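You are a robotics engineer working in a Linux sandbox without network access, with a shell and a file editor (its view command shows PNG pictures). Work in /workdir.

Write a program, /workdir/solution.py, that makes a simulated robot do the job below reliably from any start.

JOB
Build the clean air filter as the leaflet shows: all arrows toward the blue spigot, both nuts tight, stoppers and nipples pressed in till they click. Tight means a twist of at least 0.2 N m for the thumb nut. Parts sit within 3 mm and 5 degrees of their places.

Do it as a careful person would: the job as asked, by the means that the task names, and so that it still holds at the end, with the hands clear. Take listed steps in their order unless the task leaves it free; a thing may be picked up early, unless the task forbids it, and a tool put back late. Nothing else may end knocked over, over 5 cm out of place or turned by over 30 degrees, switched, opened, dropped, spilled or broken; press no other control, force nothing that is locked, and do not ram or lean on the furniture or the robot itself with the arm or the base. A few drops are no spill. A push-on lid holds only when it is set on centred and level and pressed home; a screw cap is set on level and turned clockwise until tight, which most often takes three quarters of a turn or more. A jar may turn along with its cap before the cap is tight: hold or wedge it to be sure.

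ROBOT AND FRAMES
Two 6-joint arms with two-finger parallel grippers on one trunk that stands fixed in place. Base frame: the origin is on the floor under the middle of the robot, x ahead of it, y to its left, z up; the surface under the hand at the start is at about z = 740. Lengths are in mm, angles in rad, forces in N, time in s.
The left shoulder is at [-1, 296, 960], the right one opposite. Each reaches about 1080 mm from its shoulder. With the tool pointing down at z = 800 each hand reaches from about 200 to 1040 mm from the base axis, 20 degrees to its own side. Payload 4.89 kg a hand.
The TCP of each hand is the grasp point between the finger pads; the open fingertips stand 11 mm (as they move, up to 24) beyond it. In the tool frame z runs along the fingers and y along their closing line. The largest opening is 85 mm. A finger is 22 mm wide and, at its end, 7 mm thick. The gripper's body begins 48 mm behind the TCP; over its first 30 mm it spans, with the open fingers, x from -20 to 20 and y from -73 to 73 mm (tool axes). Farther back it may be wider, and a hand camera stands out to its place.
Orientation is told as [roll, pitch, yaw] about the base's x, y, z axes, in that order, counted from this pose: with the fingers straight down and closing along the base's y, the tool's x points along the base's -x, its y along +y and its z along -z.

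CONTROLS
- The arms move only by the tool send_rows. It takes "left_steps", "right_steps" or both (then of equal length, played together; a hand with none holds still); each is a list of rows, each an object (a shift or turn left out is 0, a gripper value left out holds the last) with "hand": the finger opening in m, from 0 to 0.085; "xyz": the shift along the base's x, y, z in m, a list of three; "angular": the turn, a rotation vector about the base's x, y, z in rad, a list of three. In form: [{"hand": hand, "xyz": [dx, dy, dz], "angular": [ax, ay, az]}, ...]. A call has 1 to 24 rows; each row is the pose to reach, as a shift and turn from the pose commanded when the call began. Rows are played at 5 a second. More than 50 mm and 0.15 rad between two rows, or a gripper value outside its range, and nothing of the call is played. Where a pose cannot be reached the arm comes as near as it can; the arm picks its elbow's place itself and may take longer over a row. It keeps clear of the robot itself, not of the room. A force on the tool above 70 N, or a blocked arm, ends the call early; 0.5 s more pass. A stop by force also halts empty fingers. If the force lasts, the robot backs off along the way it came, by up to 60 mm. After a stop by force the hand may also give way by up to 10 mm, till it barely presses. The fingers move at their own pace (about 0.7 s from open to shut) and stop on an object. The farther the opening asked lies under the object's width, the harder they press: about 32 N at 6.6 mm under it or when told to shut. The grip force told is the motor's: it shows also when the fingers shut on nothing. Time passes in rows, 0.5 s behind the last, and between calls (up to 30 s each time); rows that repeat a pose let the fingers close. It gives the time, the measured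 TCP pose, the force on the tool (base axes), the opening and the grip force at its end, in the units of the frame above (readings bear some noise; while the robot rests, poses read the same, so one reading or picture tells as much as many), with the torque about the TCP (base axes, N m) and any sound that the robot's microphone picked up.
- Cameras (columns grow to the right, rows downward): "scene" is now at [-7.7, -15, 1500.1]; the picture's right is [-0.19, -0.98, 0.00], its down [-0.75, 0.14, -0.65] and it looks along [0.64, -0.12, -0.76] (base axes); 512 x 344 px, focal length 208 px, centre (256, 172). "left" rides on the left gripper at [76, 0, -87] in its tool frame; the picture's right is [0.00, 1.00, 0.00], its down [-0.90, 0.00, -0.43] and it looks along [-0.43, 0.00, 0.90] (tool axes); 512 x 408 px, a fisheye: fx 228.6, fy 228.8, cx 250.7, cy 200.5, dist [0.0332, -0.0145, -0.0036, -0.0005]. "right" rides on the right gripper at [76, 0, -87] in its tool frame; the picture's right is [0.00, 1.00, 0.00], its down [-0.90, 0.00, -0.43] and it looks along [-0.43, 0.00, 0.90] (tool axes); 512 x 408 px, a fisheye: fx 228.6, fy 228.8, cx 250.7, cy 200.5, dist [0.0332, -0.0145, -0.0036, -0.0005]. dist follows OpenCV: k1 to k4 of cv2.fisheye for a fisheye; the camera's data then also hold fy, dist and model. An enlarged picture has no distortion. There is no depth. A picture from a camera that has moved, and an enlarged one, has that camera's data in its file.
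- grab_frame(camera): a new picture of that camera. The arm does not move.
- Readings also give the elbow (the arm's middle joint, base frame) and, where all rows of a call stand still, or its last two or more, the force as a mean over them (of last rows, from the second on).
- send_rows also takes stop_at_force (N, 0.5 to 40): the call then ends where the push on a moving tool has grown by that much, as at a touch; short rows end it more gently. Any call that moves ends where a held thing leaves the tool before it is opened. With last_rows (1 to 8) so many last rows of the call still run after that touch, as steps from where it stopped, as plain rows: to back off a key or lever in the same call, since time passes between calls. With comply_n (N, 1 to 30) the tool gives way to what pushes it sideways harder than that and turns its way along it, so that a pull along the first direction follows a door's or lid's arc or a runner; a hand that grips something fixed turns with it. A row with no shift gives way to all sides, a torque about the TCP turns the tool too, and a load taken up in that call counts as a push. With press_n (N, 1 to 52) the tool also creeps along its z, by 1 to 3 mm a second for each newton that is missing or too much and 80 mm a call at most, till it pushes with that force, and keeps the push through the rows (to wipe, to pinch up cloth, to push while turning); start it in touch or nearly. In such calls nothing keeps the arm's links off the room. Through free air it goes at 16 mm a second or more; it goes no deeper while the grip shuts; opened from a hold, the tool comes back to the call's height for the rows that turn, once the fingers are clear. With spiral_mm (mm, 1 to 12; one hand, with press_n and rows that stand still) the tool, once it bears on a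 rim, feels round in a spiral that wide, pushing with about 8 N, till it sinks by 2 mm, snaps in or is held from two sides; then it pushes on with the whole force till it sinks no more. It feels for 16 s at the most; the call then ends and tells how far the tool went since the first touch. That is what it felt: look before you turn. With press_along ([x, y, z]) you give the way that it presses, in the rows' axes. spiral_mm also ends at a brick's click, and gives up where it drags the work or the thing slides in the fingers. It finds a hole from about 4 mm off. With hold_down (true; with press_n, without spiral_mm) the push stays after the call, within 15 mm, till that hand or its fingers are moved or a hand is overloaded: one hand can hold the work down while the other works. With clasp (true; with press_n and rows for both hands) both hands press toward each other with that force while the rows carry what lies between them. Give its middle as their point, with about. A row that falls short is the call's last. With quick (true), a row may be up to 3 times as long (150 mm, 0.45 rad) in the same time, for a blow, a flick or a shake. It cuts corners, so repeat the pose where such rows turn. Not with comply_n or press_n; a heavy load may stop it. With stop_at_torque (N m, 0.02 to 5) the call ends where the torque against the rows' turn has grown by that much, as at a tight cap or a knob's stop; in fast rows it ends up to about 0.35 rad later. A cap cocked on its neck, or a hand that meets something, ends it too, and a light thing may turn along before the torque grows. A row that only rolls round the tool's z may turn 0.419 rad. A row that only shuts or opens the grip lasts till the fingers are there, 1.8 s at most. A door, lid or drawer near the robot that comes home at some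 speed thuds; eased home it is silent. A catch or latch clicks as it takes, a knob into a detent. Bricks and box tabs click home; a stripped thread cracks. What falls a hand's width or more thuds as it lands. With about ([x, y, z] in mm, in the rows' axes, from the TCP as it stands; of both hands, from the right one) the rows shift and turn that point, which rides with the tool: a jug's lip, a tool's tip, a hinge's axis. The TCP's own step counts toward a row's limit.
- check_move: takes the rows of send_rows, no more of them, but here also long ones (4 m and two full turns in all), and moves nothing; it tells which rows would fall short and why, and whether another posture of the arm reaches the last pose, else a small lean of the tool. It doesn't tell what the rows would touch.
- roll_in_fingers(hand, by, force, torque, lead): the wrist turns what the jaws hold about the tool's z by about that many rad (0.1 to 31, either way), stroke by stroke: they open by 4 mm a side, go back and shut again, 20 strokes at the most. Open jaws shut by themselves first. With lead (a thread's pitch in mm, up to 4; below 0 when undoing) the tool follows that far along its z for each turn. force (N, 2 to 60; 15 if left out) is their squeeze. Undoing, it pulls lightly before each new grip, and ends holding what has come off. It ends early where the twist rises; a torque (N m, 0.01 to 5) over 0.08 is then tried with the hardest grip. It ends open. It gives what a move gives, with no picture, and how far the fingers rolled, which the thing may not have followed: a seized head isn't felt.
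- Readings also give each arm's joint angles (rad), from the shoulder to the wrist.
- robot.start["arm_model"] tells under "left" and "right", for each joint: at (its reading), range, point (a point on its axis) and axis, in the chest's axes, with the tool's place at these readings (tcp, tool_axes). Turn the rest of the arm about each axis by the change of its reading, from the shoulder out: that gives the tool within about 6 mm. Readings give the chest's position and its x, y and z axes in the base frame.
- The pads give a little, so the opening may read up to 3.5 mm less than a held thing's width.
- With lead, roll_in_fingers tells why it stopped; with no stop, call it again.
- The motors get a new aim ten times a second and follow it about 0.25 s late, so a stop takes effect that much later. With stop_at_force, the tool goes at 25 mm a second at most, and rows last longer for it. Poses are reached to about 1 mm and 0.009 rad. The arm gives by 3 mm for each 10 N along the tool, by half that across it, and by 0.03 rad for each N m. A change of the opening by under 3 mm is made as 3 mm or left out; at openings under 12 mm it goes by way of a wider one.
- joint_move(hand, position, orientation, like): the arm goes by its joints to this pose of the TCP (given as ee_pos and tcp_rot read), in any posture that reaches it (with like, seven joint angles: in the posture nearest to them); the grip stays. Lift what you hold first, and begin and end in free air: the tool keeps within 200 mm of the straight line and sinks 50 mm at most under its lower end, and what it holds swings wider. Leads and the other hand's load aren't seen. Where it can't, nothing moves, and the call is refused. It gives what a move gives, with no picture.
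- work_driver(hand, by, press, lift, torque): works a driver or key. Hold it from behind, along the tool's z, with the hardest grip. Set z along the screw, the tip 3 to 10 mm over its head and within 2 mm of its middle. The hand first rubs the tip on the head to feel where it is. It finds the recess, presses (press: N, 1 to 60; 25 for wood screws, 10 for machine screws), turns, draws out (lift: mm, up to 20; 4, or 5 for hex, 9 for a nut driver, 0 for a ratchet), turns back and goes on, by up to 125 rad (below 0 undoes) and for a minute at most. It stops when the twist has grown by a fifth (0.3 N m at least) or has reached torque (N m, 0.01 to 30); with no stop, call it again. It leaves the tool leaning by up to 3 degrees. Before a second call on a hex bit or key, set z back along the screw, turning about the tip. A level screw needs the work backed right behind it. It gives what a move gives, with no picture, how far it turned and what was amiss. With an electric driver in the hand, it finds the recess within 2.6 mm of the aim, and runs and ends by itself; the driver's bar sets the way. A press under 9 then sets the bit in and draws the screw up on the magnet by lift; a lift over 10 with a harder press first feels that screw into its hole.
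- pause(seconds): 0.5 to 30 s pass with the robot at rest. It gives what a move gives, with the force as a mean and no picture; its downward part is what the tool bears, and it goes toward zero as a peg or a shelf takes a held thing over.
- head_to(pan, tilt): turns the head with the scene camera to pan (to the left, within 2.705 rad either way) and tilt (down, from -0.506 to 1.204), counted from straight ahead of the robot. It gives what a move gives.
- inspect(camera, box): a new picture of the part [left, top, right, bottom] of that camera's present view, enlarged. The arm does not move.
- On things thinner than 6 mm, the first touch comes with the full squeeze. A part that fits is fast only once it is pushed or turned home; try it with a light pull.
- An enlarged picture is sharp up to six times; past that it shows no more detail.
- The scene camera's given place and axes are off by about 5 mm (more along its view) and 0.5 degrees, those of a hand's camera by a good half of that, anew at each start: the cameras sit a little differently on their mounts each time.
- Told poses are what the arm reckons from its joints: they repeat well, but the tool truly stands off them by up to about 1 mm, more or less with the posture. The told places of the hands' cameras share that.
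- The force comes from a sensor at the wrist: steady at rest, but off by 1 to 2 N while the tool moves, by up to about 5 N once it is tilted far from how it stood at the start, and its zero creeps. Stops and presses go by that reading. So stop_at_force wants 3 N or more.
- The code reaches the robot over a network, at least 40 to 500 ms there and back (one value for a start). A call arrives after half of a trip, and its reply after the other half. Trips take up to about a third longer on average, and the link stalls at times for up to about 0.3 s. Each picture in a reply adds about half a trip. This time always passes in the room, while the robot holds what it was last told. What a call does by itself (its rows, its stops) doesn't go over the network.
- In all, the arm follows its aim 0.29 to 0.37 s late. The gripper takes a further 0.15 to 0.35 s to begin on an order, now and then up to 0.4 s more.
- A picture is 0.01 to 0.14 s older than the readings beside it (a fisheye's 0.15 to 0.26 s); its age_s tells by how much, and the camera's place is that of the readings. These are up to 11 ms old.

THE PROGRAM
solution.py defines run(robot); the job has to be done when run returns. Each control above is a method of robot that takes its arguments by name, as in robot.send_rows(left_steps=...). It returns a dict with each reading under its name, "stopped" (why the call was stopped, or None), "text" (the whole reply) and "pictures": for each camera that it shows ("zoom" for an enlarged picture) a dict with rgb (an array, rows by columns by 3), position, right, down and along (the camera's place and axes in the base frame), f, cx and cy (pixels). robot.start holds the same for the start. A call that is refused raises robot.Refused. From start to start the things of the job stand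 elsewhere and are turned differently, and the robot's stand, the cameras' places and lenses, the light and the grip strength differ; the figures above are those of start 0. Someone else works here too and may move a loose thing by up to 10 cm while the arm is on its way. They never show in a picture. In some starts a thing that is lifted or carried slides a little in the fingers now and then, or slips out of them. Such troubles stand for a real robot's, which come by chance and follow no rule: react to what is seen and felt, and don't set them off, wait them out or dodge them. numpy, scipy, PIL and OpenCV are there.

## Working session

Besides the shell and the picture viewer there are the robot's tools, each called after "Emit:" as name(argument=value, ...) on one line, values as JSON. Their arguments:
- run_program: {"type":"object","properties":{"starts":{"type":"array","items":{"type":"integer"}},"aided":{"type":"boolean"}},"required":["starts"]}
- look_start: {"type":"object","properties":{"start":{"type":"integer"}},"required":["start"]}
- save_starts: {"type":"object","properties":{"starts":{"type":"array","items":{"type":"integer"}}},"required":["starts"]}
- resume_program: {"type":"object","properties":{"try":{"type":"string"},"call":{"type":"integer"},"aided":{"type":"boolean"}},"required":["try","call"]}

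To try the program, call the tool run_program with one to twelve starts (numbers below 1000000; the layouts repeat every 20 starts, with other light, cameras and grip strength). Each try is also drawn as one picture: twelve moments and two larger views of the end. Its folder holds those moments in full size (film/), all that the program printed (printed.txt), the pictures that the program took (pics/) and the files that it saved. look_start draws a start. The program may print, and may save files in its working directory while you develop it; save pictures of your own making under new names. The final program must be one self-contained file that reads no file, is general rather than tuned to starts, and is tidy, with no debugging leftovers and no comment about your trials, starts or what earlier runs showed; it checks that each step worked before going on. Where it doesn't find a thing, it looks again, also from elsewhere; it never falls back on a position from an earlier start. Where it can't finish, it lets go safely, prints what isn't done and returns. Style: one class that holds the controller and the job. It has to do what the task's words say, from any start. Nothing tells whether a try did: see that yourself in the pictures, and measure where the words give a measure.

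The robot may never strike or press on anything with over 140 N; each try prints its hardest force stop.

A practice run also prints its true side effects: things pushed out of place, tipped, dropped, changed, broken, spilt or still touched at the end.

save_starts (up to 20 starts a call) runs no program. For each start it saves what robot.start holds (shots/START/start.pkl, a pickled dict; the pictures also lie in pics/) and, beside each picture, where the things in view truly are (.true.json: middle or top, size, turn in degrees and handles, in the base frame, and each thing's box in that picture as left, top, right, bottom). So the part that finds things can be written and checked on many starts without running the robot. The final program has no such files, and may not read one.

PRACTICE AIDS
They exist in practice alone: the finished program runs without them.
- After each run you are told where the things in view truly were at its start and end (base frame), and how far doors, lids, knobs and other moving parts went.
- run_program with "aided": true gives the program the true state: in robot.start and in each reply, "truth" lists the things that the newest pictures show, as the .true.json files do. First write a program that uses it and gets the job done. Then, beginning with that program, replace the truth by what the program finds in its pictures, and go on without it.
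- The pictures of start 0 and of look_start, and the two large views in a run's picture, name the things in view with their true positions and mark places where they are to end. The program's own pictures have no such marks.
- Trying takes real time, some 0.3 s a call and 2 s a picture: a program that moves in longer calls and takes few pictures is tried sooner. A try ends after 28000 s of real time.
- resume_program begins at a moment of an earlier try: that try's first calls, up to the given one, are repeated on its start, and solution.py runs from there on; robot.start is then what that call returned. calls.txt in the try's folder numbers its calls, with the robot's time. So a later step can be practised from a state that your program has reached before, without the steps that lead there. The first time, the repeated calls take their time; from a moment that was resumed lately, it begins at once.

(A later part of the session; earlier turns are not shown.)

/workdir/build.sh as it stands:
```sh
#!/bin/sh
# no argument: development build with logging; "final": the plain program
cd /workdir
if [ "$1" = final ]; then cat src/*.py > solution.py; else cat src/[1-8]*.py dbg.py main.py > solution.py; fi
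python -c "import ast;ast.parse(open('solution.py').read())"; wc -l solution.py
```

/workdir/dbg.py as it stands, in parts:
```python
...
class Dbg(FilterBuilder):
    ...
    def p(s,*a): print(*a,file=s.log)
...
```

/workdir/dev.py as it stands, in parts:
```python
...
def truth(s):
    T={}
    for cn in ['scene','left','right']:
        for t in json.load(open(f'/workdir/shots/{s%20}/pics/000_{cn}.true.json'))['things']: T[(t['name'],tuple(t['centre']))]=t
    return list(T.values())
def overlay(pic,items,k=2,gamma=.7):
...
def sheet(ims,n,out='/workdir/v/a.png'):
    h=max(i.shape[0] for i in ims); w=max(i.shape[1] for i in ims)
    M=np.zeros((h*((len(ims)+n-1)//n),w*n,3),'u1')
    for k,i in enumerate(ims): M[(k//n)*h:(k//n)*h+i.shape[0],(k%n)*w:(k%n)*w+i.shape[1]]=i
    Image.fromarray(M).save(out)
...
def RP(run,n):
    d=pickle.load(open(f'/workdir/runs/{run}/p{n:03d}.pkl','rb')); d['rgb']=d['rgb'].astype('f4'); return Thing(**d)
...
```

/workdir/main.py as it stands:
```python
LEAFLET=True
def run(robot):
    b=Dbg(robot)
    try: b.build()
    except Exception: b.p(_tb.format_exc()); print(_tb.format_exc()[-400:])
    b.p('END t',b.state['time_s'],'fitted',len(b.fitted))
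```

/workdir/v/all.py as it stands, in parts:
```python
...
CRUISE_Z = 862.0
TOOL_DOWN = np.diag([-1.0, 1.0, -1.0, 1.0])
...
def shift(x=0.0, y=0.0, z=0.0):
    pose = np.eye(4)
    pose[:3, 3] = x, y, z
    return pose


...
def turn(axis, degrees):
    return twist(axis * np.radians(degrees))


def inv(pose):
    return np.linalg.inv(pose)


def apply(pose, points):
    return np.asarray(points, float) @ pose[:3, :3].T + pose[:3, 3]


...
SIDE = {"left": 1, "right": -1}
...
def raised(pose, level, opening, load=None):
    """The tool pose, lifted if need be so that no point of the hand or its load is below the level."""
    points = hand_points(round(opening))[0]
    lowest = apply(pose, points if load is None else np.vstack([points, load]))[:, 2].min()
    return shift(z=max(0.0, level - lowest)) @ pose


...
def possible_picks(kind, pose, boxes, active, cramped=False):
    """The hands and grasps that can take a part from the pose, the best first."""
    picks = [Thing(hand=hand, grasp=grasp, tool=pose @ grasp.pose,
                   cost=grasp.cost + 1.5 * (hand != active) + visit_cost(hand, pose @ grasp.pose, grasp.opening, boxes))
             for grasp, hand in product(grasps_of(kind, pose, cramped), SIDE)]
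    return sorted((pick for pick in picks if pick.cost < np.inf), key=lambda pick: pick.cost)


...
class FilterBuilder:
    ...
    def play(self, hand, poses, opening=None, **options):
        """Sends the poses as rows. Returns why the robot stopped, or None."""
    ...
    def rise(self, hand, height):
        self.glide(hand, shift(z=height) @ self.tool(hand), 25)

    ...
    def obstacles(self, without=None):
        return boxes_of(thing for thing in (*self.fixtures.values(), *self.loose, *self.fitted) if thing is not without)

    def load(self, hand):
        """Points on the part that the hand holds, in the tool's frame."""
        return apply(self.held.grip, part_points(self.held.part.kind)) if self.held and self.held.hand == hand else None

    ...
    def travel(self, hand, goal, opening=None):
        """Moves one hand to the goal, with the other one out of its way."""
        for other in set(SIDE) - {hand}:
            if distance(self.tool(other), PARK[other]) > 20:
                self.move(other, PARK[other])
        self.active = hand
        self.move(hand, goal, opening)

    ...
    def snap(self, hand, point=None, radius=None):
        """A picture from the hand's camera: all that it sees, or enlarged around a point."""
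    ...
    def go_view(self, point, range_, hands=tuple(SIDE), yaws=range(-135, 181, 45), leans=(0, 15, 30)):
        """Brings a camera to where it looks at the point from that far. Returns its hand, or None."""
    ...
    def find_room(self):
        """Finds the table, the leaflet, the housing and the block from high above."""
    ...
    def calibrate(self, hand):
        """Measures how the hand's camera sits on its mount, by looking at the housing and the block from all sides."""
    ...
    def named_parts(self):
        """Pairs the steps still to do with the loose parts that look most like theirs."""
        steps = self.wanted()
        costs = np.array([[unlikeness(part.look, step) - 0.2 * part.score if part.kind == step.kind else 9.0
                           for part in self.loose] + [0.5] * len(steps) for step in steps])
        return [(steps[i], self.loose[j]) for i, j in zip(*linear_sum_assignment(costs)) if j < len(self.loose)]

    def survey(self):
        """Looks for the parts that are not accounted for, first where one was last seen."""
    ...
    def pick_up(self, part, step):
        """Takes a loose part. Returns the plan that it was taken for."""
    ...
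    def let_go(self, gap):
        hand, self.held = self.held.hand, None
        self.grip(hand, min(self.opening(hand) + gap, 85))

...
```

View /workdir/v/a.png

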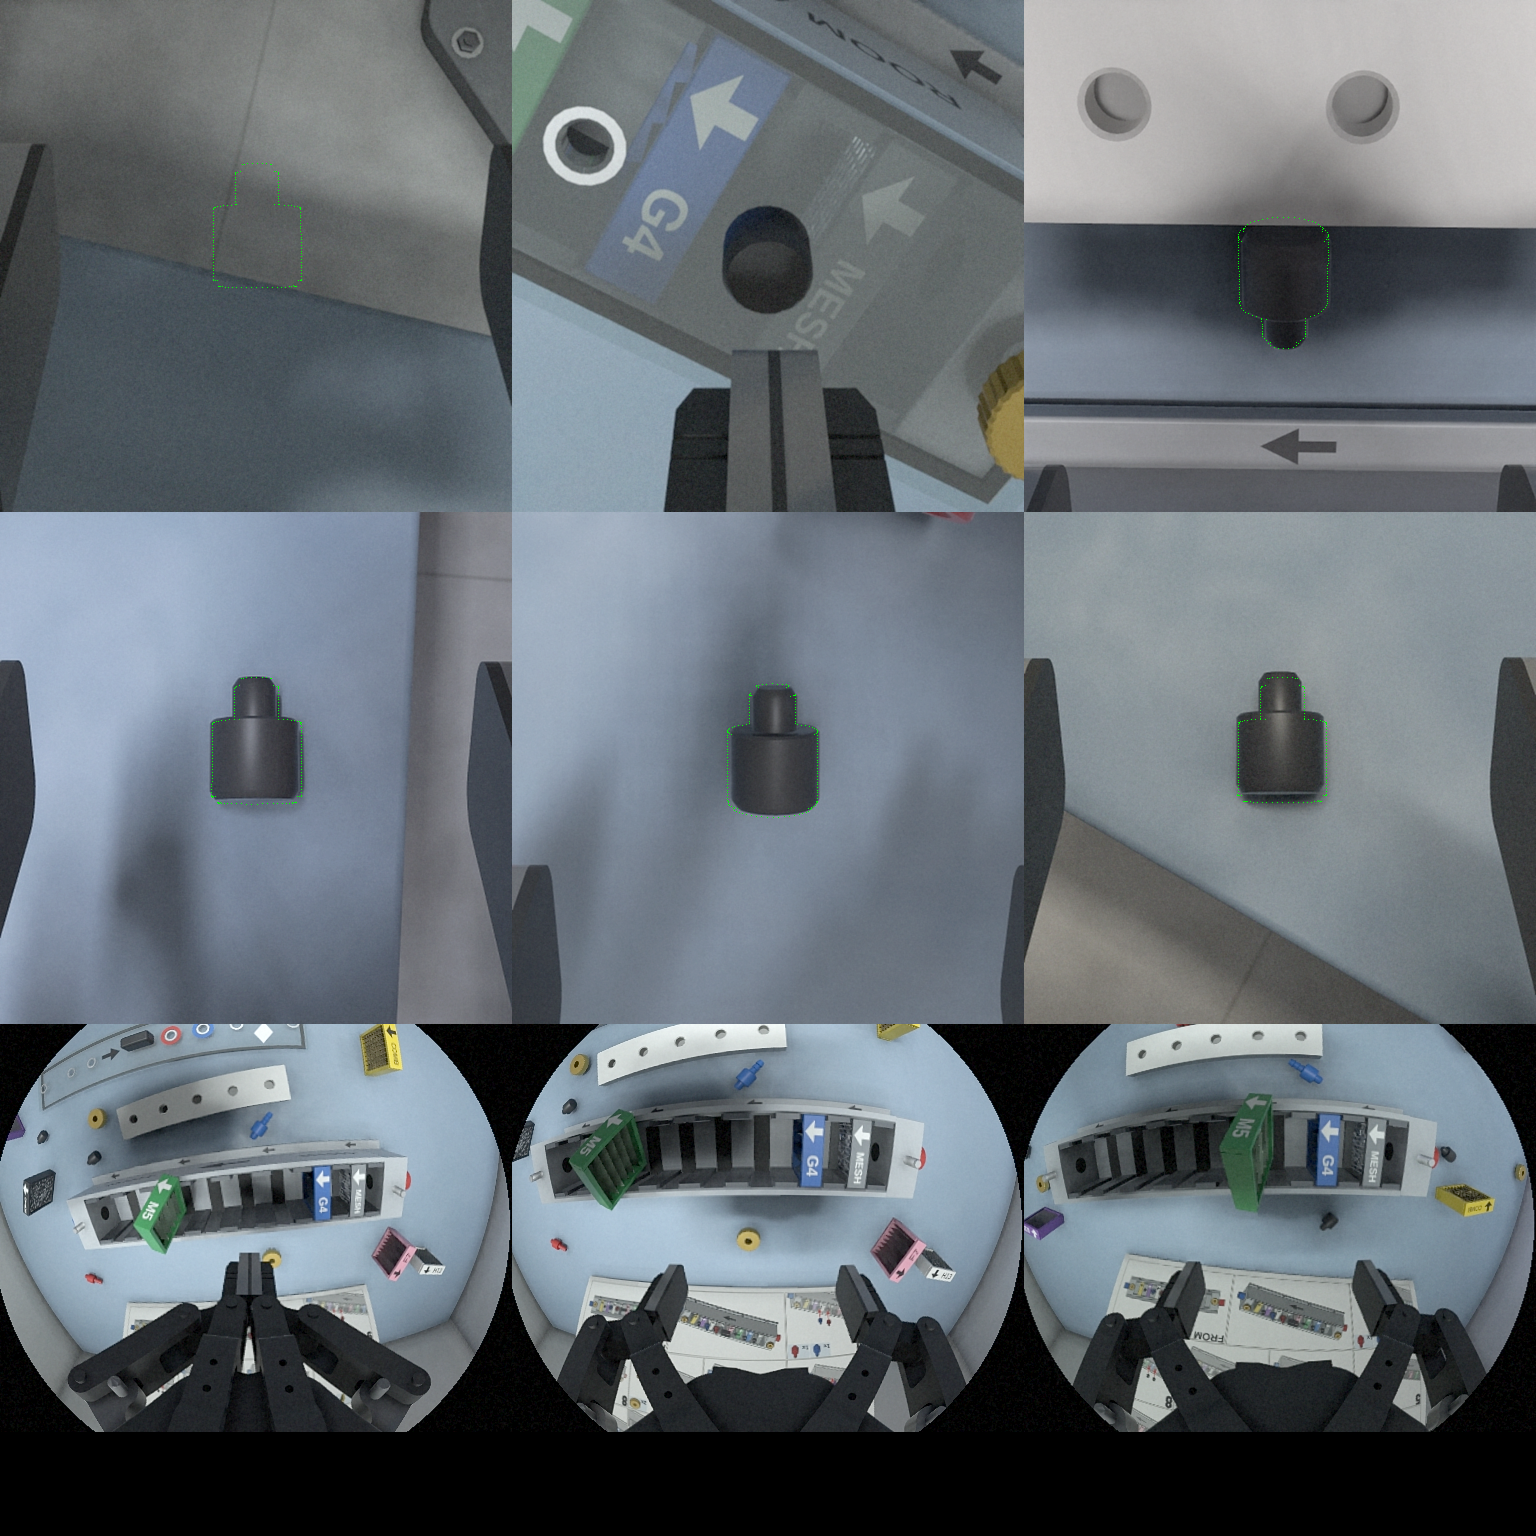

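```bash
cd /workdir
cp main.py main_plain.py
cat > main_drop.py <<'E'
LEAFLET=False
def run(robot):
    b=Dbg(robot); rng=np.random.default_rng(int(abs(robot.start['left_ee_pos'][0]*10+robot.start['pictures']['left']['rgb'][200,250].sum())))
    try:
        b.find_room()
        for hand in SIDE: b.calibrate(hand)
        b.last_seen=apply(b.fixtures["table"].pose,(-230,-360,0)); b.survey()
        pairs=[(s,p) for s,p in b.named_parts() if s.kind!='cover']; H=b.fixtures['housing'].pose
        order=[pairs[i] for i in rng.permutation(len(pairs))]
        order=[x for x in order if x[0].kind=='cartridge'][:7]+[x for x in order if x[0].kind!='cartridge'][:4]
        for step,part in order:
            try:
                picks=possible_picks(part.kind,part.pose,b.obstacles(part),b.active)
                if not picks: continue
                b.plan=lambda part,step,p=picks[0]: Thing(hand=p.hand,grasp=p.grasp)
                b.pick_up(part,step); hand=b.held.hand
                front=np.sign(apply(inv(H),(0,0,0))[1]); r=rng.random()
                v=rng.uniform(-25,25) if r<.3 else front*rng.uniform(60,130) if r<.7 else -front*rng.uniform(60,90) if r<.8 else front*rng.uniform(130,220)
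                pt=apply(H,(rng.uniform(-190,190),v,0)); a=rng.uniform(0,2*np.pi); d=np.array([np.cos(a),np.sin(a),0])*rng.uniform(10,35)
                T=raised(shift(pt[0]-3*d[0],pt[1]-3*d[1],800)@turn(Z,rng.uniform(-120,120))@TOOL_DOWN,CRUISE_Z,16,b.load(hand))
                b.travel(hand,T); b.held=None
                b.play(hand,[shift(*(d*k))@T for k in range(1,6)],60)
                pt[2]=770; pt[:2]+=rng.uniform(-30,30,2); n0=b.n
                for yaws,leans in (((0,30,-30),(30,15)),((120,90,150),(30,15)),((-120,-90,-150),(30,15)),(range(-135,181,45),(0,))):
                    for lean in leans:
                        h=b.go_view(pt,300,yaws=yaws,leans=[lean])
                        if h: b.snap(h,pt,130); break
                b.p('DROP',step.name,n0+1,b.n,pt)
            except (RuntimeError,robot.Refused) as e:
                b.p('ERR',step.name,e); b.rise(b.active,40)
                if b.held: b.let_go(30)
    except Exception: b.p(_tb.format_exc()); print(_tb.format_exc()[-400:])
    b.p('END t',b.state['time_s'])
E
cp main_drop.py main.py; ./build.sh; du -sh runs; df -h /workdir | tail -1
```

```text
1418 solution.py
1.9G	runs
/dev/vda        252G  3.3G   78G   5% /
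```

Emit:
run_program(starts=[2,4,5,7,9,11,16,19], aided=true)

```text
start 2: the program ran to its end; ended at 489 s after 208 calls; force stops 0; side effects: none; picture: runs/012_start2/film.png
truly, at the start (base frame, mm): filter housing middle [700.0, -130.0, 783.0], turned -90.0 degrees; mesh guard middle [578.0, -301.0, 770.0], turned 120.0 degrees; coarse cartridge middle [704.0, 171.0, 770.0], turned -32.0 degrees; medium cartridge middle [498.0, -551.0, 770.0], turned 64.0 degrees; fine cartridge middle [858.0, 191.0, 770.0], turned 133.0 degrees; carbon cartridge middle [565.0, -422.0, 770.0], turned -108.0 degrees; absolute cartridge middle [504.0, 208.0, 770.0], turned -120.0 degrees; safety cartridge middle [714.0, -535.0, 770.0], turned 119.0 degrees; flow straightener middle [801.0, 6.0, 770.0], turned 169.0 degrees; housing cover middle [448.0, -222.0, 755.0], turned -87.0 degrees; blanking stopper middle [523.0, -44.0, 748.0], turned 149.0 degrees; blanking stopper middle [653.0, 124.0, 748.0], turned 4.0 degrees; pressure nipple middle [509.0, 46.0, 748.0], turned -135.0 degrees; pressure nipple middle [611.0, 85.0, 748.0], turned -84.0 degrees; blanking stopper middle [797.0, -239.0, 748.0], turned -134.0 degrees; thumb nut middle [565.0, 126.0, 747.0], turned 65.0 degrees
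truly, at the end (base frame, mm): filter housing middle [700.0, -130.0, 783.0], turned -90.0 degrees; mesh guard middle [599.0, -336.0, 748.0], turned 116.0 degrees; coarse cartridge middle [526.0, -346.0, 752.0], turned 3.0 degrees; medium cartridge middle [773.0, -251.0, 752.0], turned 179.0 degrees; fine cartridge middle [631.0, 52.0, 770.0], turned -13.0 degrees; carbon cartridge middle [699.0, -161.0, 775.0], turned -178.0 degrees; absolute cartridge middle [605.0, -104.0, 786.0], turned -70.0 degrees; safety cartridge middle [529.0, -267.0, 748.0], turned 142.0 degrees; flow straightener middle [808.0, -5.0, 748.0], turned -178.0 degrees; housing cover middle [448.0, -222.0, 755.0], turned -87.0 degrees; blanking stopper middle [523.0, -44.0, 748.0], turned 149.0 degrees; blanking stopper middle [724.0, 115.0, 748.0], turned -90.0 degrees; pressure nipple middle [825.0, -177.0, 748.0], turned -70.0 degrees; pressure nipple middle [611.0, 85.0, 748.0], turned -84.0 degrees; blanking stopper middle [838.0, -281.0, 748.0], turned 24.0 degrees; thumb nut middle [565.0, 126.0, 747.0], turned 65.0 degrees

start 4: the program ran to its end; ended at 493 s after 230 calls; force stops 0; side effects: fb plug1 on the floor; picture: runs/012_start4/film.png
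truly, at the start (base frame, mm): filter housing middle [750.0, -80.0, 783.0], turned -90.0 degrees; mesh guard middle [626.0, -470.0, 770.0], turned 101.0 degrees; coarse cartridge middle [559.0, 196.0, 770.0], turned 53.0 degrees; medium cartridge middle [700.0, -407.0, 770.0], turned -28.0 degrees; fine cartridge middle [481.0, 72.0, 770.0], turned 118.0 degrees; carbon cartridge middle [692.0, -483.0, 770.0], turned -35.0 degrees; absolute cartridge middle [943.0, 332.0, 770.0], turned 58.0 degrees; safety cartridge middle [856.0, -341.0, 770.0], turned -162.0 degrees; flow straightener middle [839.0, -179.0, 770.0], turned 25.0 degrees; housing cover middle [535.0, -160.0, 755.0], turned 80.0 degrees; blanking stopper middle [693.0, -337.0, 748.0], turned 139.0 degrees; blanking stopper middle [618.0, 181.0, 748.0], turned 125.0 degrees; pressure nipple middle [642.0, -262.0, 748.0], turned 101.0 degrees; pressure nipple middle [731.0, 194.0, 748.0], turned 179.0 degrees; blanking stopper middle [855.0, -233.0, 748.0], turned 18.0 degrees; thumb nut middle [587.0, 318.0, 747.0], turned 57.0 degrees
truly, at the end (base frame, mm): filter housing middle [750.0, -80.0, 783.0], turned -90.0 degrees; mesh guard middle [681.0, -110.0, 761.0], turned 180.0 degrees; coarse cartridge middle [535.0, 234.0, 770.0], turned 66.0 degrees; medium cartridge middle [871.0, -54.0, 748.0], turned 174.0 degrees; fine cartridge middle [480.0, 72.0, 770.0], turned 118.0 degrees; carbon cartridge middle [586.0, 176.0, 767.0], turned -31.0 degrees; absolute cartridge middle [593.0, -212.0, 752.0], turned 170.0 degrees; safety cartridge middle [648.0, -332.0, 748.0], turned 49.0 degrees; flow straightener middle [839.0, -179.0, 770.0], turned 24.0 degrees; housing cover middle [535.0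, -160.0, 755.0], turned 80.0 degrees; blanking stopper middle [898.0, -102.0, 748.0], turned 1.0 degrees; blanking stopper middle [454.0, -56.0, 8.0], turned 94.0 degrees; pressure nipple middle [591.0, -291.0, 748.0], turned -150.0 degrees; pressure nipple middle [754.0, -90.0, 756.0], turned -6.0 degrees; blanking stopper middle [855.0, -233.0, 748.0], turned 18.0 degrees; thumb nut middle [587.0, 318.0, 747.0], turned 57.0 degrees

start 5: the program ran to its end; ended at 551 s after 233 calls; force stops 0; side effects: none; picture: runs/012_start5/film.png
truly, at the start (base frame, mm): filter housing middle [707.0, -141.0, 783.0], turned -92.0 degrees; mesh guard middle [824.0, -525.0, 770.0], turned -164.0 degrees; coarse cartridge middle [611.0, 232.0, 770.0], turned -135.0 degrees; medium cartridge middle [683.0, -494.0, 770.0], turned 85.0 degrees; fine cartridge middle [526.0, 149.0, 770.0], turned 101.0 degrees; carbon cartridge middle [556.0, -351.0, 770.0], turned -101.0 degrees; absolute cartridge middle [586.0, 90.0, 770.0], turned 167.0 degrees; safety cartridge middle [591.0, -280.0, 770.0], turned 126.0 degrees; flow straightener middle [721.0, 300.0, 770.0], turned 133.0 degrees; housing cover middle [500.0, -130.0, 755.0], turned -90.0 degrees; blanking stopper middle [806.0, -315.0, 748.0], turned -52.0 degrees; blanking stopper middle [528.0, -408.0, 748.0], turned 112.0 degrees; pressure nipple middle [718.0, -410.0, 748.0], turned 64.0 degrees; pressure nipple middle [476.0, 107.0, 748.0], turned -42.0 degrees; blanking stopper middle [659.0, -392.0, 748.0], turned 174.0 degrees; thumb nut middle [429.0, 18.0, 747.0], turned -10.0 degrees
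truly, at the end (base frame, mm): filter housing middle [707.0, -141.0, 783.0], turned -92.0 degrees; mesh guard middle [632.0, -255.0, 767.0], turned -176.0 degrees; coarse cartridge middle [555.0, -138.0, 762.0], turned 0.0 degrees; medium cartridge middle [440.0, -450.0, 767.0], turned 160.0 degrees; fine cartridge middle [756.0, 109.0, 770.0], turned -46.0 degrees; carbon cartridge middle [609.0, -43.0, 786.0], turned 150.0 degrees; absolute cartridge middle [605.0, 35.0, 767.0], turned -1.0 degrees; safety cartridge middle [603.0, -303.0, 748.0], turned -58.0 degrees; flow straightener middle [690.0, 205.0, 748.0], turned -49.0 degrees; housing cover middle [500.0, -130.0, 755.0], turned -90.0 degrees; blanking stopper middle [806.0, -315.0, 748.0], turned -52.0 degrees; blanking stopper middle [528.0, -408.0, 748.0], turned 112.0 degrees; pressure nipple middle [698.0, -238.0, 756.0], turned 159.0 degrees; pressure nipple middle [717.0, -218.0, 756.0], turned -6.0 degrees; blanking stopper middle [659.0, -392.0, 748.0], turned 174.0 degrees; thumb nut middle [515.0, -172.0, 758.0], turned -47.0 degrees

start 7: the program ran to its end; ended at 435 s after 218 calls; force stops 0; side effects: none; picture: runs/012_start7/film.png
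truly, at the start (base frame, mm): filter housing middle [700.0, -80.0, 783.0], turned -90.0 degrees; mesh guard middle [522.0, -398.0, 770.0], turned 81.0 degrees; coarse cartridge middle [545.0, 326.0, 770.0], turned -153.0 degrees; medium cartridge middle [838.0, -322.0, 770.0], turned 97.0 degrees; fine cartridge middle [587.0, 242.0, 770.0], turned -13.0 degrees; carbon cartridge middle [786.0, -201.0, 770.0], turned 79.0 degrees; absolute cartridge middle [504.0, 256.0, 770.0], turned -36.0 degrees; safety cartridge middle [679.0, -400.0, 770.0], turned 75.0 degrees; flow straightener middle [557.0, 121.0, 770.0], turned -107.0 degrees; housing cover middle [461.0, -90.0, 755.0], turned -90.0 degrees; blanking stopper middle [530.0, -132.0, 748.0], turned -91.0 degrees; blanking stopper middle [541.0, 72.0, 748.0], turned -18.0 degrees; pressure nipple middle [633.0, -30.0, 748.0], turned -73.0 degrees; pressure nipple middle [652.0, 239.0, 748.0], turned 156.0 degrees; blanking stopper middle [582.0, -519.0, 748.0], turned -136.0 degrees; thumb nut middle [805.0, 159.0, 747.0], turned -173.0 degrees
truly, at the end (base frame, mm): filter housing middle [700.0, -80.0, 783.0], turned -90.0 degrees; mesh guard middle [476.0, 31.0, 756.0], turned 172.0 degrees; coarse cartridge middle [546.0, 329.0, 770.0], turned -157.0 degrees; medium cartridge middle [593.0, 59.0, 748.0], turned -169.0 degrees; fine cartridge middle [610.0, 239.0, 748.0], turned 180.0 degrees; carbon cartridge middle [625.0, 36.0, 763.0], turned 166.0 degrees; absolute cartridge middle [504.0, 256.0, 770.0], turned -36.0 degrees; safety cartridge middle [627.0, -75.0, 782.0], turned 85.0 degrees; flow straightener middle [638.0, -124.0, 765.0], turned 180.0 degrees; housing cover middle [461.0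, -90.0, 755.0], turned -90.0 degrees; blanking stopper middle [588.0, -205.0, 748.0], turned 157.0 degrees; blanking stopper middle [541.0, 72.0, 748.0], turned -18.0 degrees; pressure nipple middle [644.0, -66.0, 748.0], turned 0.0 degrees; pressure nipple middle [763.0, 285.0, 748.0], turned -148.0 degrees; thumb nut middle [827.0, 63.0, 753.0], turned -137.0 degrees; thumb nut middle [607.0, -279.0, 747.0], turned 50.0 degrees

start 9: the program ran to its end; ended at 472 s after 217 calls; force stops 0; side effects: none; picture: runs/012_start9/film.png
truly, at the start (base frame, mm): filter housing middle [696.0, -196.0, 783.0], turned -84.0 degrees; mesh guard middle [735.0, -456.0, 770.0], turned 2.0 degrees; coarse cartridge middle [794.0, -34.0, 770.0], turned -179.0 degrees; medium cartridge middle [592.0, -620.0, 770.0], turned 77.0 degrees; fine cartridge middle [587.0, 56.0, 770.0], turned -47.0 degrees; carbon cartridge middle [662.0, -460.0, 770.0], turned 35.0 degrees; absolute cartridge middle [647.0, 71.0, 770.0], turned 174.0 degrees; safety cartridge middle [573.0, -495.0, 770.0], turned 103.0 degrees; flow straightener middle [620.0, 189.0, 770.0], turned 108.0 degrees; housing cover middle [500.0, -180.0, 755.0], turned -90.0 degrees; blanking stopper middle [435.0, -184.0, 748.0], turned 146.0 degrees; blanking stopper middle [534.0, -448.0, 748.0], turned -21.0 degrees; pressure nipple middle [591.0, -418.0, 748.0], turned 56.0 degrees; pressure nipple middle [573.0, -22.0, 748.0], turned 159.0 degrees; blanking stopper middle [794.0, -456.0, 748.0], turned 89.0 degrees; thumb nut middle [724.0, 79.0, 747.0], turned 131.0 degrees
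truly, at the end (base frame, mm): filter housing middle [696.0, -196.0, 783.0], turned -84.0 degrees; mesh guard middle [800.0, -14.0, 764.0], turned -6.0 degrees; coarse cartridge middle [828.0, -19.0, 748.0], turned 170.0 degrees; medium cartridge middle [592.0, -620.0, 770.0], turned 77.0 degrees; fine cartridge middle [768.0, -70.0, 748.0], turned 112.0 degrees; carbon cartridge middle [562.0, -125.0, 760.0], turned -180.0 degrees; absolute cartridge middle [628.0, 88.0, 770.0], turned 177.0 degrees; safety cartridge middle [454.0, -101.0, 754.0], turned 0.0 degrees; flow straightener middle [690.0, -156.0, 817.0], turned 113.0 degrees; housing cover middle [500.0, -180.0, 755.0], turned -90.0 degrees; blanking stopper middle [436.0, -185.0, 748.0], turned 57.0 degrees; blanking stopper middle [667.0, -72.0, 756.0], turned 84.0 degrees; pressure nipple middle [591.0, -418.0, 748.0], turned 56.0 degrees; pressure nipple middle [511.0, -205.0, 756.0], turned -75.0 degrees; thumb nut middle [724.0, 79.0, 747.0], turned 131.0 degrees; parts block middle [592.0, -180.0, 748.0], turned -90.0 degrees

start 11: the program ran to its end; ended at 243 s after 139 calls; force stops 0; side effects: none; picture: runs/012_start11/film.png
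truly, at the start (base frame, mm): filter housing middle [600.0, -180.0, 783.0], turned -90.0 degrees; mesh guard middle [695.0, -474.0, 770.0], turned -143.0 degrees; coarse cartridge middle [591.0, 84.0, 770.0], turned -88.0 degrees; medium cartridge middle [472.0, -472.0, 770.0], turned -178.0 degrees; fine cartridge middle [468.0, 234.0, 770.0], turned -9.0 degrees; carbon cartridge middle [767.0, -616.0, 770.0], turned 136.0 degrees; absolute cartridge middle [783.0, 151.0, 770.0], turned 123.0 degrees; safety cartridge middle [490.0, -394.0, 770.0], turned -126.0 degrees; flow straightener middle [416.0, 146.0, 770.0], turned -139.0 degrees; housing cover middle [392.0, -186.0, 755.0], turned -91.0 degrees; blanking stopper middle [684.0, -225.0, 748.0], turned 132.0 degrees; blanking stopper middle [325.0, -53.0, 748.0], turned 33.0 degrees; pressure nipple middle [684.0, -140.0, 748.0], turned -88.0 degrees; pressure nipple middle [581.0, 165.0, 748.0], turned 157.0 degrees; blanking stopper middle [616.0, -503.0, 748.0], turned -156.0 degrees; thumb nut middle [450.0, 70.0, 747.0], turned 18.0 degrees
truly, at the end (base frame, mm): filter housing middle [600.0, -180.0, 783.0], turned -90.0 degrees; mesh guard middle [539.0, -92.0, 762.0], turned 180.0 degrees; coarse cartridge middle [458.0, -45.0, 770.0], turned -10.0 degrees; medium cartridge middle [472.0, -472.0, 770.0], turned -178.0 degrees; fine cartridge middle [507.0, -341.0, 748.0], turned -84.0 degrees; absolute cartridge middle [804.0, 123.0, 748.0], turned 129.0 degrees; safety cartridge middle [491.0, -397.0, 770.0], turned -121.0 degrees; flow straightener middle [416.0, 146.0, 770.0], turned -139.0 degrees; housing cover middle [392.0, -186.0, 755.0], turned -91.0 degrees; blanking stopper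 middle [684.0, -225.0, 748.0], turned 132.0 degrees; blanking stopper middle [325.0, -53.0, 748.0], turned 33.0 degrees; pressure nipple middle [684.0, -140.0, 748.0], turned -88.0 degrees; pressure nipple middle [581.0, 165.0, 748.0], turned 157.0 degrees; blanking stopper middle [616.0, -503.0, 748.0], turned -156.0 degrees; thumb nut middle [450.0, 70.0, 747.0], turned 18.0 degrees; thumb nut middle [512.0, -19.0, 747.0], turned 103.0 degrees

start 16: the program ran to its end; ended at 483 s after 237 calls; force stops 0; side effects: none; picture: runs/012_start16/film.png
truly, at the start (base frame, mm): filter housing middle [700.0, -80.0, 783.0], turned -90.0 degrees; mesh guard middle [709.0, -452.0, 770.0], turned -17.0 degrees; coarse cartridge middle [592.0, 128.0, 770.0], turned 157.0 degrees; medium cartridge middle [781.0, -105.0, 770.0], turned -176.0 degrees; fine cartridge middle [452.0, 261.0, 770.0], turned -28.0 degrees; carbon cartridge middle [592.0, -445.0, 770.0], turned -154.0 degrees; absolute cartridge middle [529.0, 203.0, 770.0], turned -47.0 degrees; safety cartridge middle [772.0, -382.0, 770.0], turned 164.0 degrees; flow straightener middle [745.0, 208.0, 770.0], turned -171.0 degrees; housing cover middle [482.0, -97.0, 755.0], turned -95.0 degrees; blanking stopper middle [696.0, 182.0, 748.0], turned -115.0 degrees; blanking stopper middle [787.0, 35.0, 748.0], turned -40.0 degrees; pressure nipple middle [556.0, -107.0, 748.0], turned 111.0 degrees; pressure nipple middle [627.0, 5.0, 748.0], turned -123.0 degrees; blanking stopper middle [659.0, -422.0, 748.0], turned -20.0 degrees; thumb nut middle [697.0, 374.0, 747.0], turned -146.0 degrees
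truly, at the end (base frame, mm): filter housing middle [700.0, -80.0, 783.0], turned -90.0 degrees; mesh guard middle [516.0, -188.0, 755.0], turned 175.0 degrees; coarse cartridge middle [587.0, 131.0, 770.0], turned 148.0 degrees; medium cartridge middle [617.0, 110.0, 748.0], turned -74.0 degrees; fine cartridge middle [686.0, 228.0, 748.0], turned 90.0 degrees; carbon cartridge middle [697.0, 38.0, 776.0], turned 180.0 degrees; absolute cartridge middle [802.0, -7.0, 770.0], turned 159.0 degrees; safety cartridge middle [618.0, 53.0, 758.0], turned 84.0 degrees; flow straightener middle [556.0, -49.0, 759.0], turned 180.0 degrees; housing cover middle [482.0, -97.0, 755.0], turned -95.0 degrees; blanking stopper middle [736.0, 170.0, 748.0], turned 66.0 degrees; blanking stopper middle [562.0, 5.0, 748.0], turned -103.0 degrees; pressure nipple middle [564.0, -145.0, 748.0], turned 174.0 degrees; pressure nipple middle [637.0, -12.0, 748.0], turned -27.0 degrees; blanking stopper middle [659.0, -422.0, 748.0], turned -20.0 degrees; thumb nut middle [580.0, -194.0, 754.0], turned -1.0 degrees

start 19: the program ran to its end; ended at 501 s after 224 calls; force stops 0; side effects: fb slot0 on the floor; picture: runs/012_start19/film.png
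truly, at the start (base frame, mm): filter housing middle [700.0, -80.0, 783.0], turned -90.0 degrees; mesh guard middle [429.0, -154.0, 770.0], turned 19.0 degrees; coarse cartridge middle [742.0, 337.0, 770.0], turned 66.0 degrees; medium cartridge middle [841.0, -462.0, 770.0], turned 156.0 degrees; fine cartridge middle [651.0, 257.0, 770.0], turned 77.0 degrees; carbon cartridge middle [563.0, -470.0, 770.0], turned 125.0 degrees; absolute cartridge middle [574.0, 311.0, 770.0], turned -132.0 degrees; safety cartridge middle [467.0, -432.0, 770.0], turned -90.0 degrees; flow straightener middle [534.0, 236.0, 770.0], turned -6.0 degrees; housing cover middle [504.0, -163.0, 755.0], turned 90.0 degrees; blanking stopper middle [825.0, -186.0, 748.0], turned -1.0 degrees; blanking stopper middle [802.0, -226.0, 748.0], turned 116.0 degrees; pressure nipple middle [600.0, -329.0, 748.0], turned 85.0 degrees; pressure nipple middle [791.0, -107.0, 748.0], turned -100.0 degrees; blanking stopper middle [612.0, 65.0, 748.0], turned 88.0 degrees; thumb nut middle [546.0, 156.0, 747.0], turned 64.0 degrees
truly, at the end (base frame, mm): filter housing middle [700.0, -80.0, 783.0], turned -90.0 degrees; mesh guard middle [172.0, -269.0, 8.0], turned -85.0 degrees; coarse cartridge middle [710.0, 290.0, 770.0], turned 78.0 degrees; medium cartridge middle [602.0, 152.0, 767.0], turned 159.0 degrees; fine cartridge middle [651.0, 257.0, 770.0], turned 77.0 degrees; carbon cartridge middle [813.0, 58.0, 748.0], turned 149.0 degrees; absolute cartridge middle [593.0, -28.0, 786.0], turned -98.0 degrees; safety cartridge middle [539.0, -319.0, 756.0], turned 0.0 degrees; flow straightener middle [596.0, -125.0, 764.0], turned -1.0 degrees; housing cover middle [504.0, -164.0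, 755.0], turned 90.0 degrees; blanking stopper middle [604.0, -80.0, 764.0], turned 37.0 degrees; blanking stopper middle [802.0, -226.0, 748.0], turned 116.0 degrees; pressure nipple middle [546.0, 49.0, 748.0], turned -102.0 degrees; pressure nipple middle [791.0, -107.0, 748.0], turned -100.0 degrees; blanking stopper middle [704.0, -162.0, 759.0], turned -92.0 degrees; thumb nut middle [546.0, 156.0, 747.0], turned 64.0 degrees
```

```bash
cd /workdir; grep -h "DROP\|ERR\|Error" runs/012_start{2,4,11}/log.txt | cut -c1-120; cat > v/l.py <<'E'
from dev import *
ims=[]
for l in open('runs/012_start2/log.txt'):
    if l.startswith('DROP'):
        w=l.split('[')[0].split(); a,b=int(w[-2]),int(w[-1])
        if len(ims)<24: ims+= [cv2.resize(overlay(RP('012_start2',n),[],1,.7),(384,384),interpolation=cv2.INTER_AREA) for n in range(a,b+1)]+[np.zeros((384,384,3),'u1')]*(3-b+a)
sheet(ims[:16],4)
print(RP('012_start2',b).truth[:3])
E
python -c "exec(open('v/l.py').read())"
```

```text
DROP fine cartridge 24 27 [574.53  52.34 770.  ]
DROP medium cartridge 29 32 [728.52 -97.82 770.  ]
DROP safety cartridge 34 37 [584.39 -62.73 770.  ]
ERR mesh guard it is no longer where it was
DROP absolute cartridge 40 43 [592.74 -97.53 770.  ]
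DROP coarse cartridge 45 48 [ 487.46 -191.44  770.  ]
DROP carbon cartridge 50 53 [ 684.22 -168.84  770.  ]
ERR stopper the fingers met something on their way down
DROP thumb nut 56 59 [ 568.34 -116.89  770.  ]
ERR stopper the fingers met something on their way down
DROP red nipple 62 65 [697.23  14.32 770.  ]
DROP mesh guard 24 27 [ 684.57 -144.74  770.  ]
ERR fine cartridge the left arm has no clear way
DROP carbon cartridge 30 33 [586.82  56.63 770.  ]
DROP safety cartridge 35 38 [ 646.33 -248.72  770.  ]
DROP absolute cartridge 40 43 [ 629.   -125.34  770.  ]
DROP medium cartridge 45 48 [ 820.13 -160.16  770.  ]
ERR coarse cartridge it is no longer where it was
DROP stopper 51 54 [ 540.22 -231.38  770.  ]
DROP thumb nut 56 59 [645.72  52.84 770.  ]
DROP blue nipple 61 64 [713.07  11.32 770.  ]
DROP stopper 67 70 [ 824.23 -141.56  770.  ]
DROP mesh guard 24 27 [ 580.52 -153.98  770.  ]
DROP coarse cartridge 29 32 [484.08 -31.2  770.  ]
ERR absolute cartridge the left arm has no clear way
ERR fine cartridge the left arm falls short
ERR medium cartridge the left arm falls short
ERR safety cartridge the left arm falls short
ERR flow straightener the left arm falls short
ERR stopper the left arm falls short
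ERR blue nipple the left arm falls short
ERR thumb nut the left arm falls short
ERR stopper the left arm falls short
[{'name': 'filter housing', 'centre': [700.0, -130.0, 783.0], 'size': [428.0, 90.0, 86.0], 'yaw': -90.0, 'tilt': 0, 'foot_top_z': [740.0, 826.0]}, {'name': 'mesh guard', 'centre': [599.0, -336.0, 748.0], 'size': [16.0, 55.0, 60.0], 'yaw': 116.0, 'tilt': 90, 'foot_top_z': [740.0, 756.0]}, {'name': 'coarse cartridge', 'centre': [526.0, -346.0, 752.0], 'size': [16.0, 55.0, 60.0], 'yaw': 3.0, 'tilt': 96, 'foot_top_z': [740.0, 764.0]}]
```

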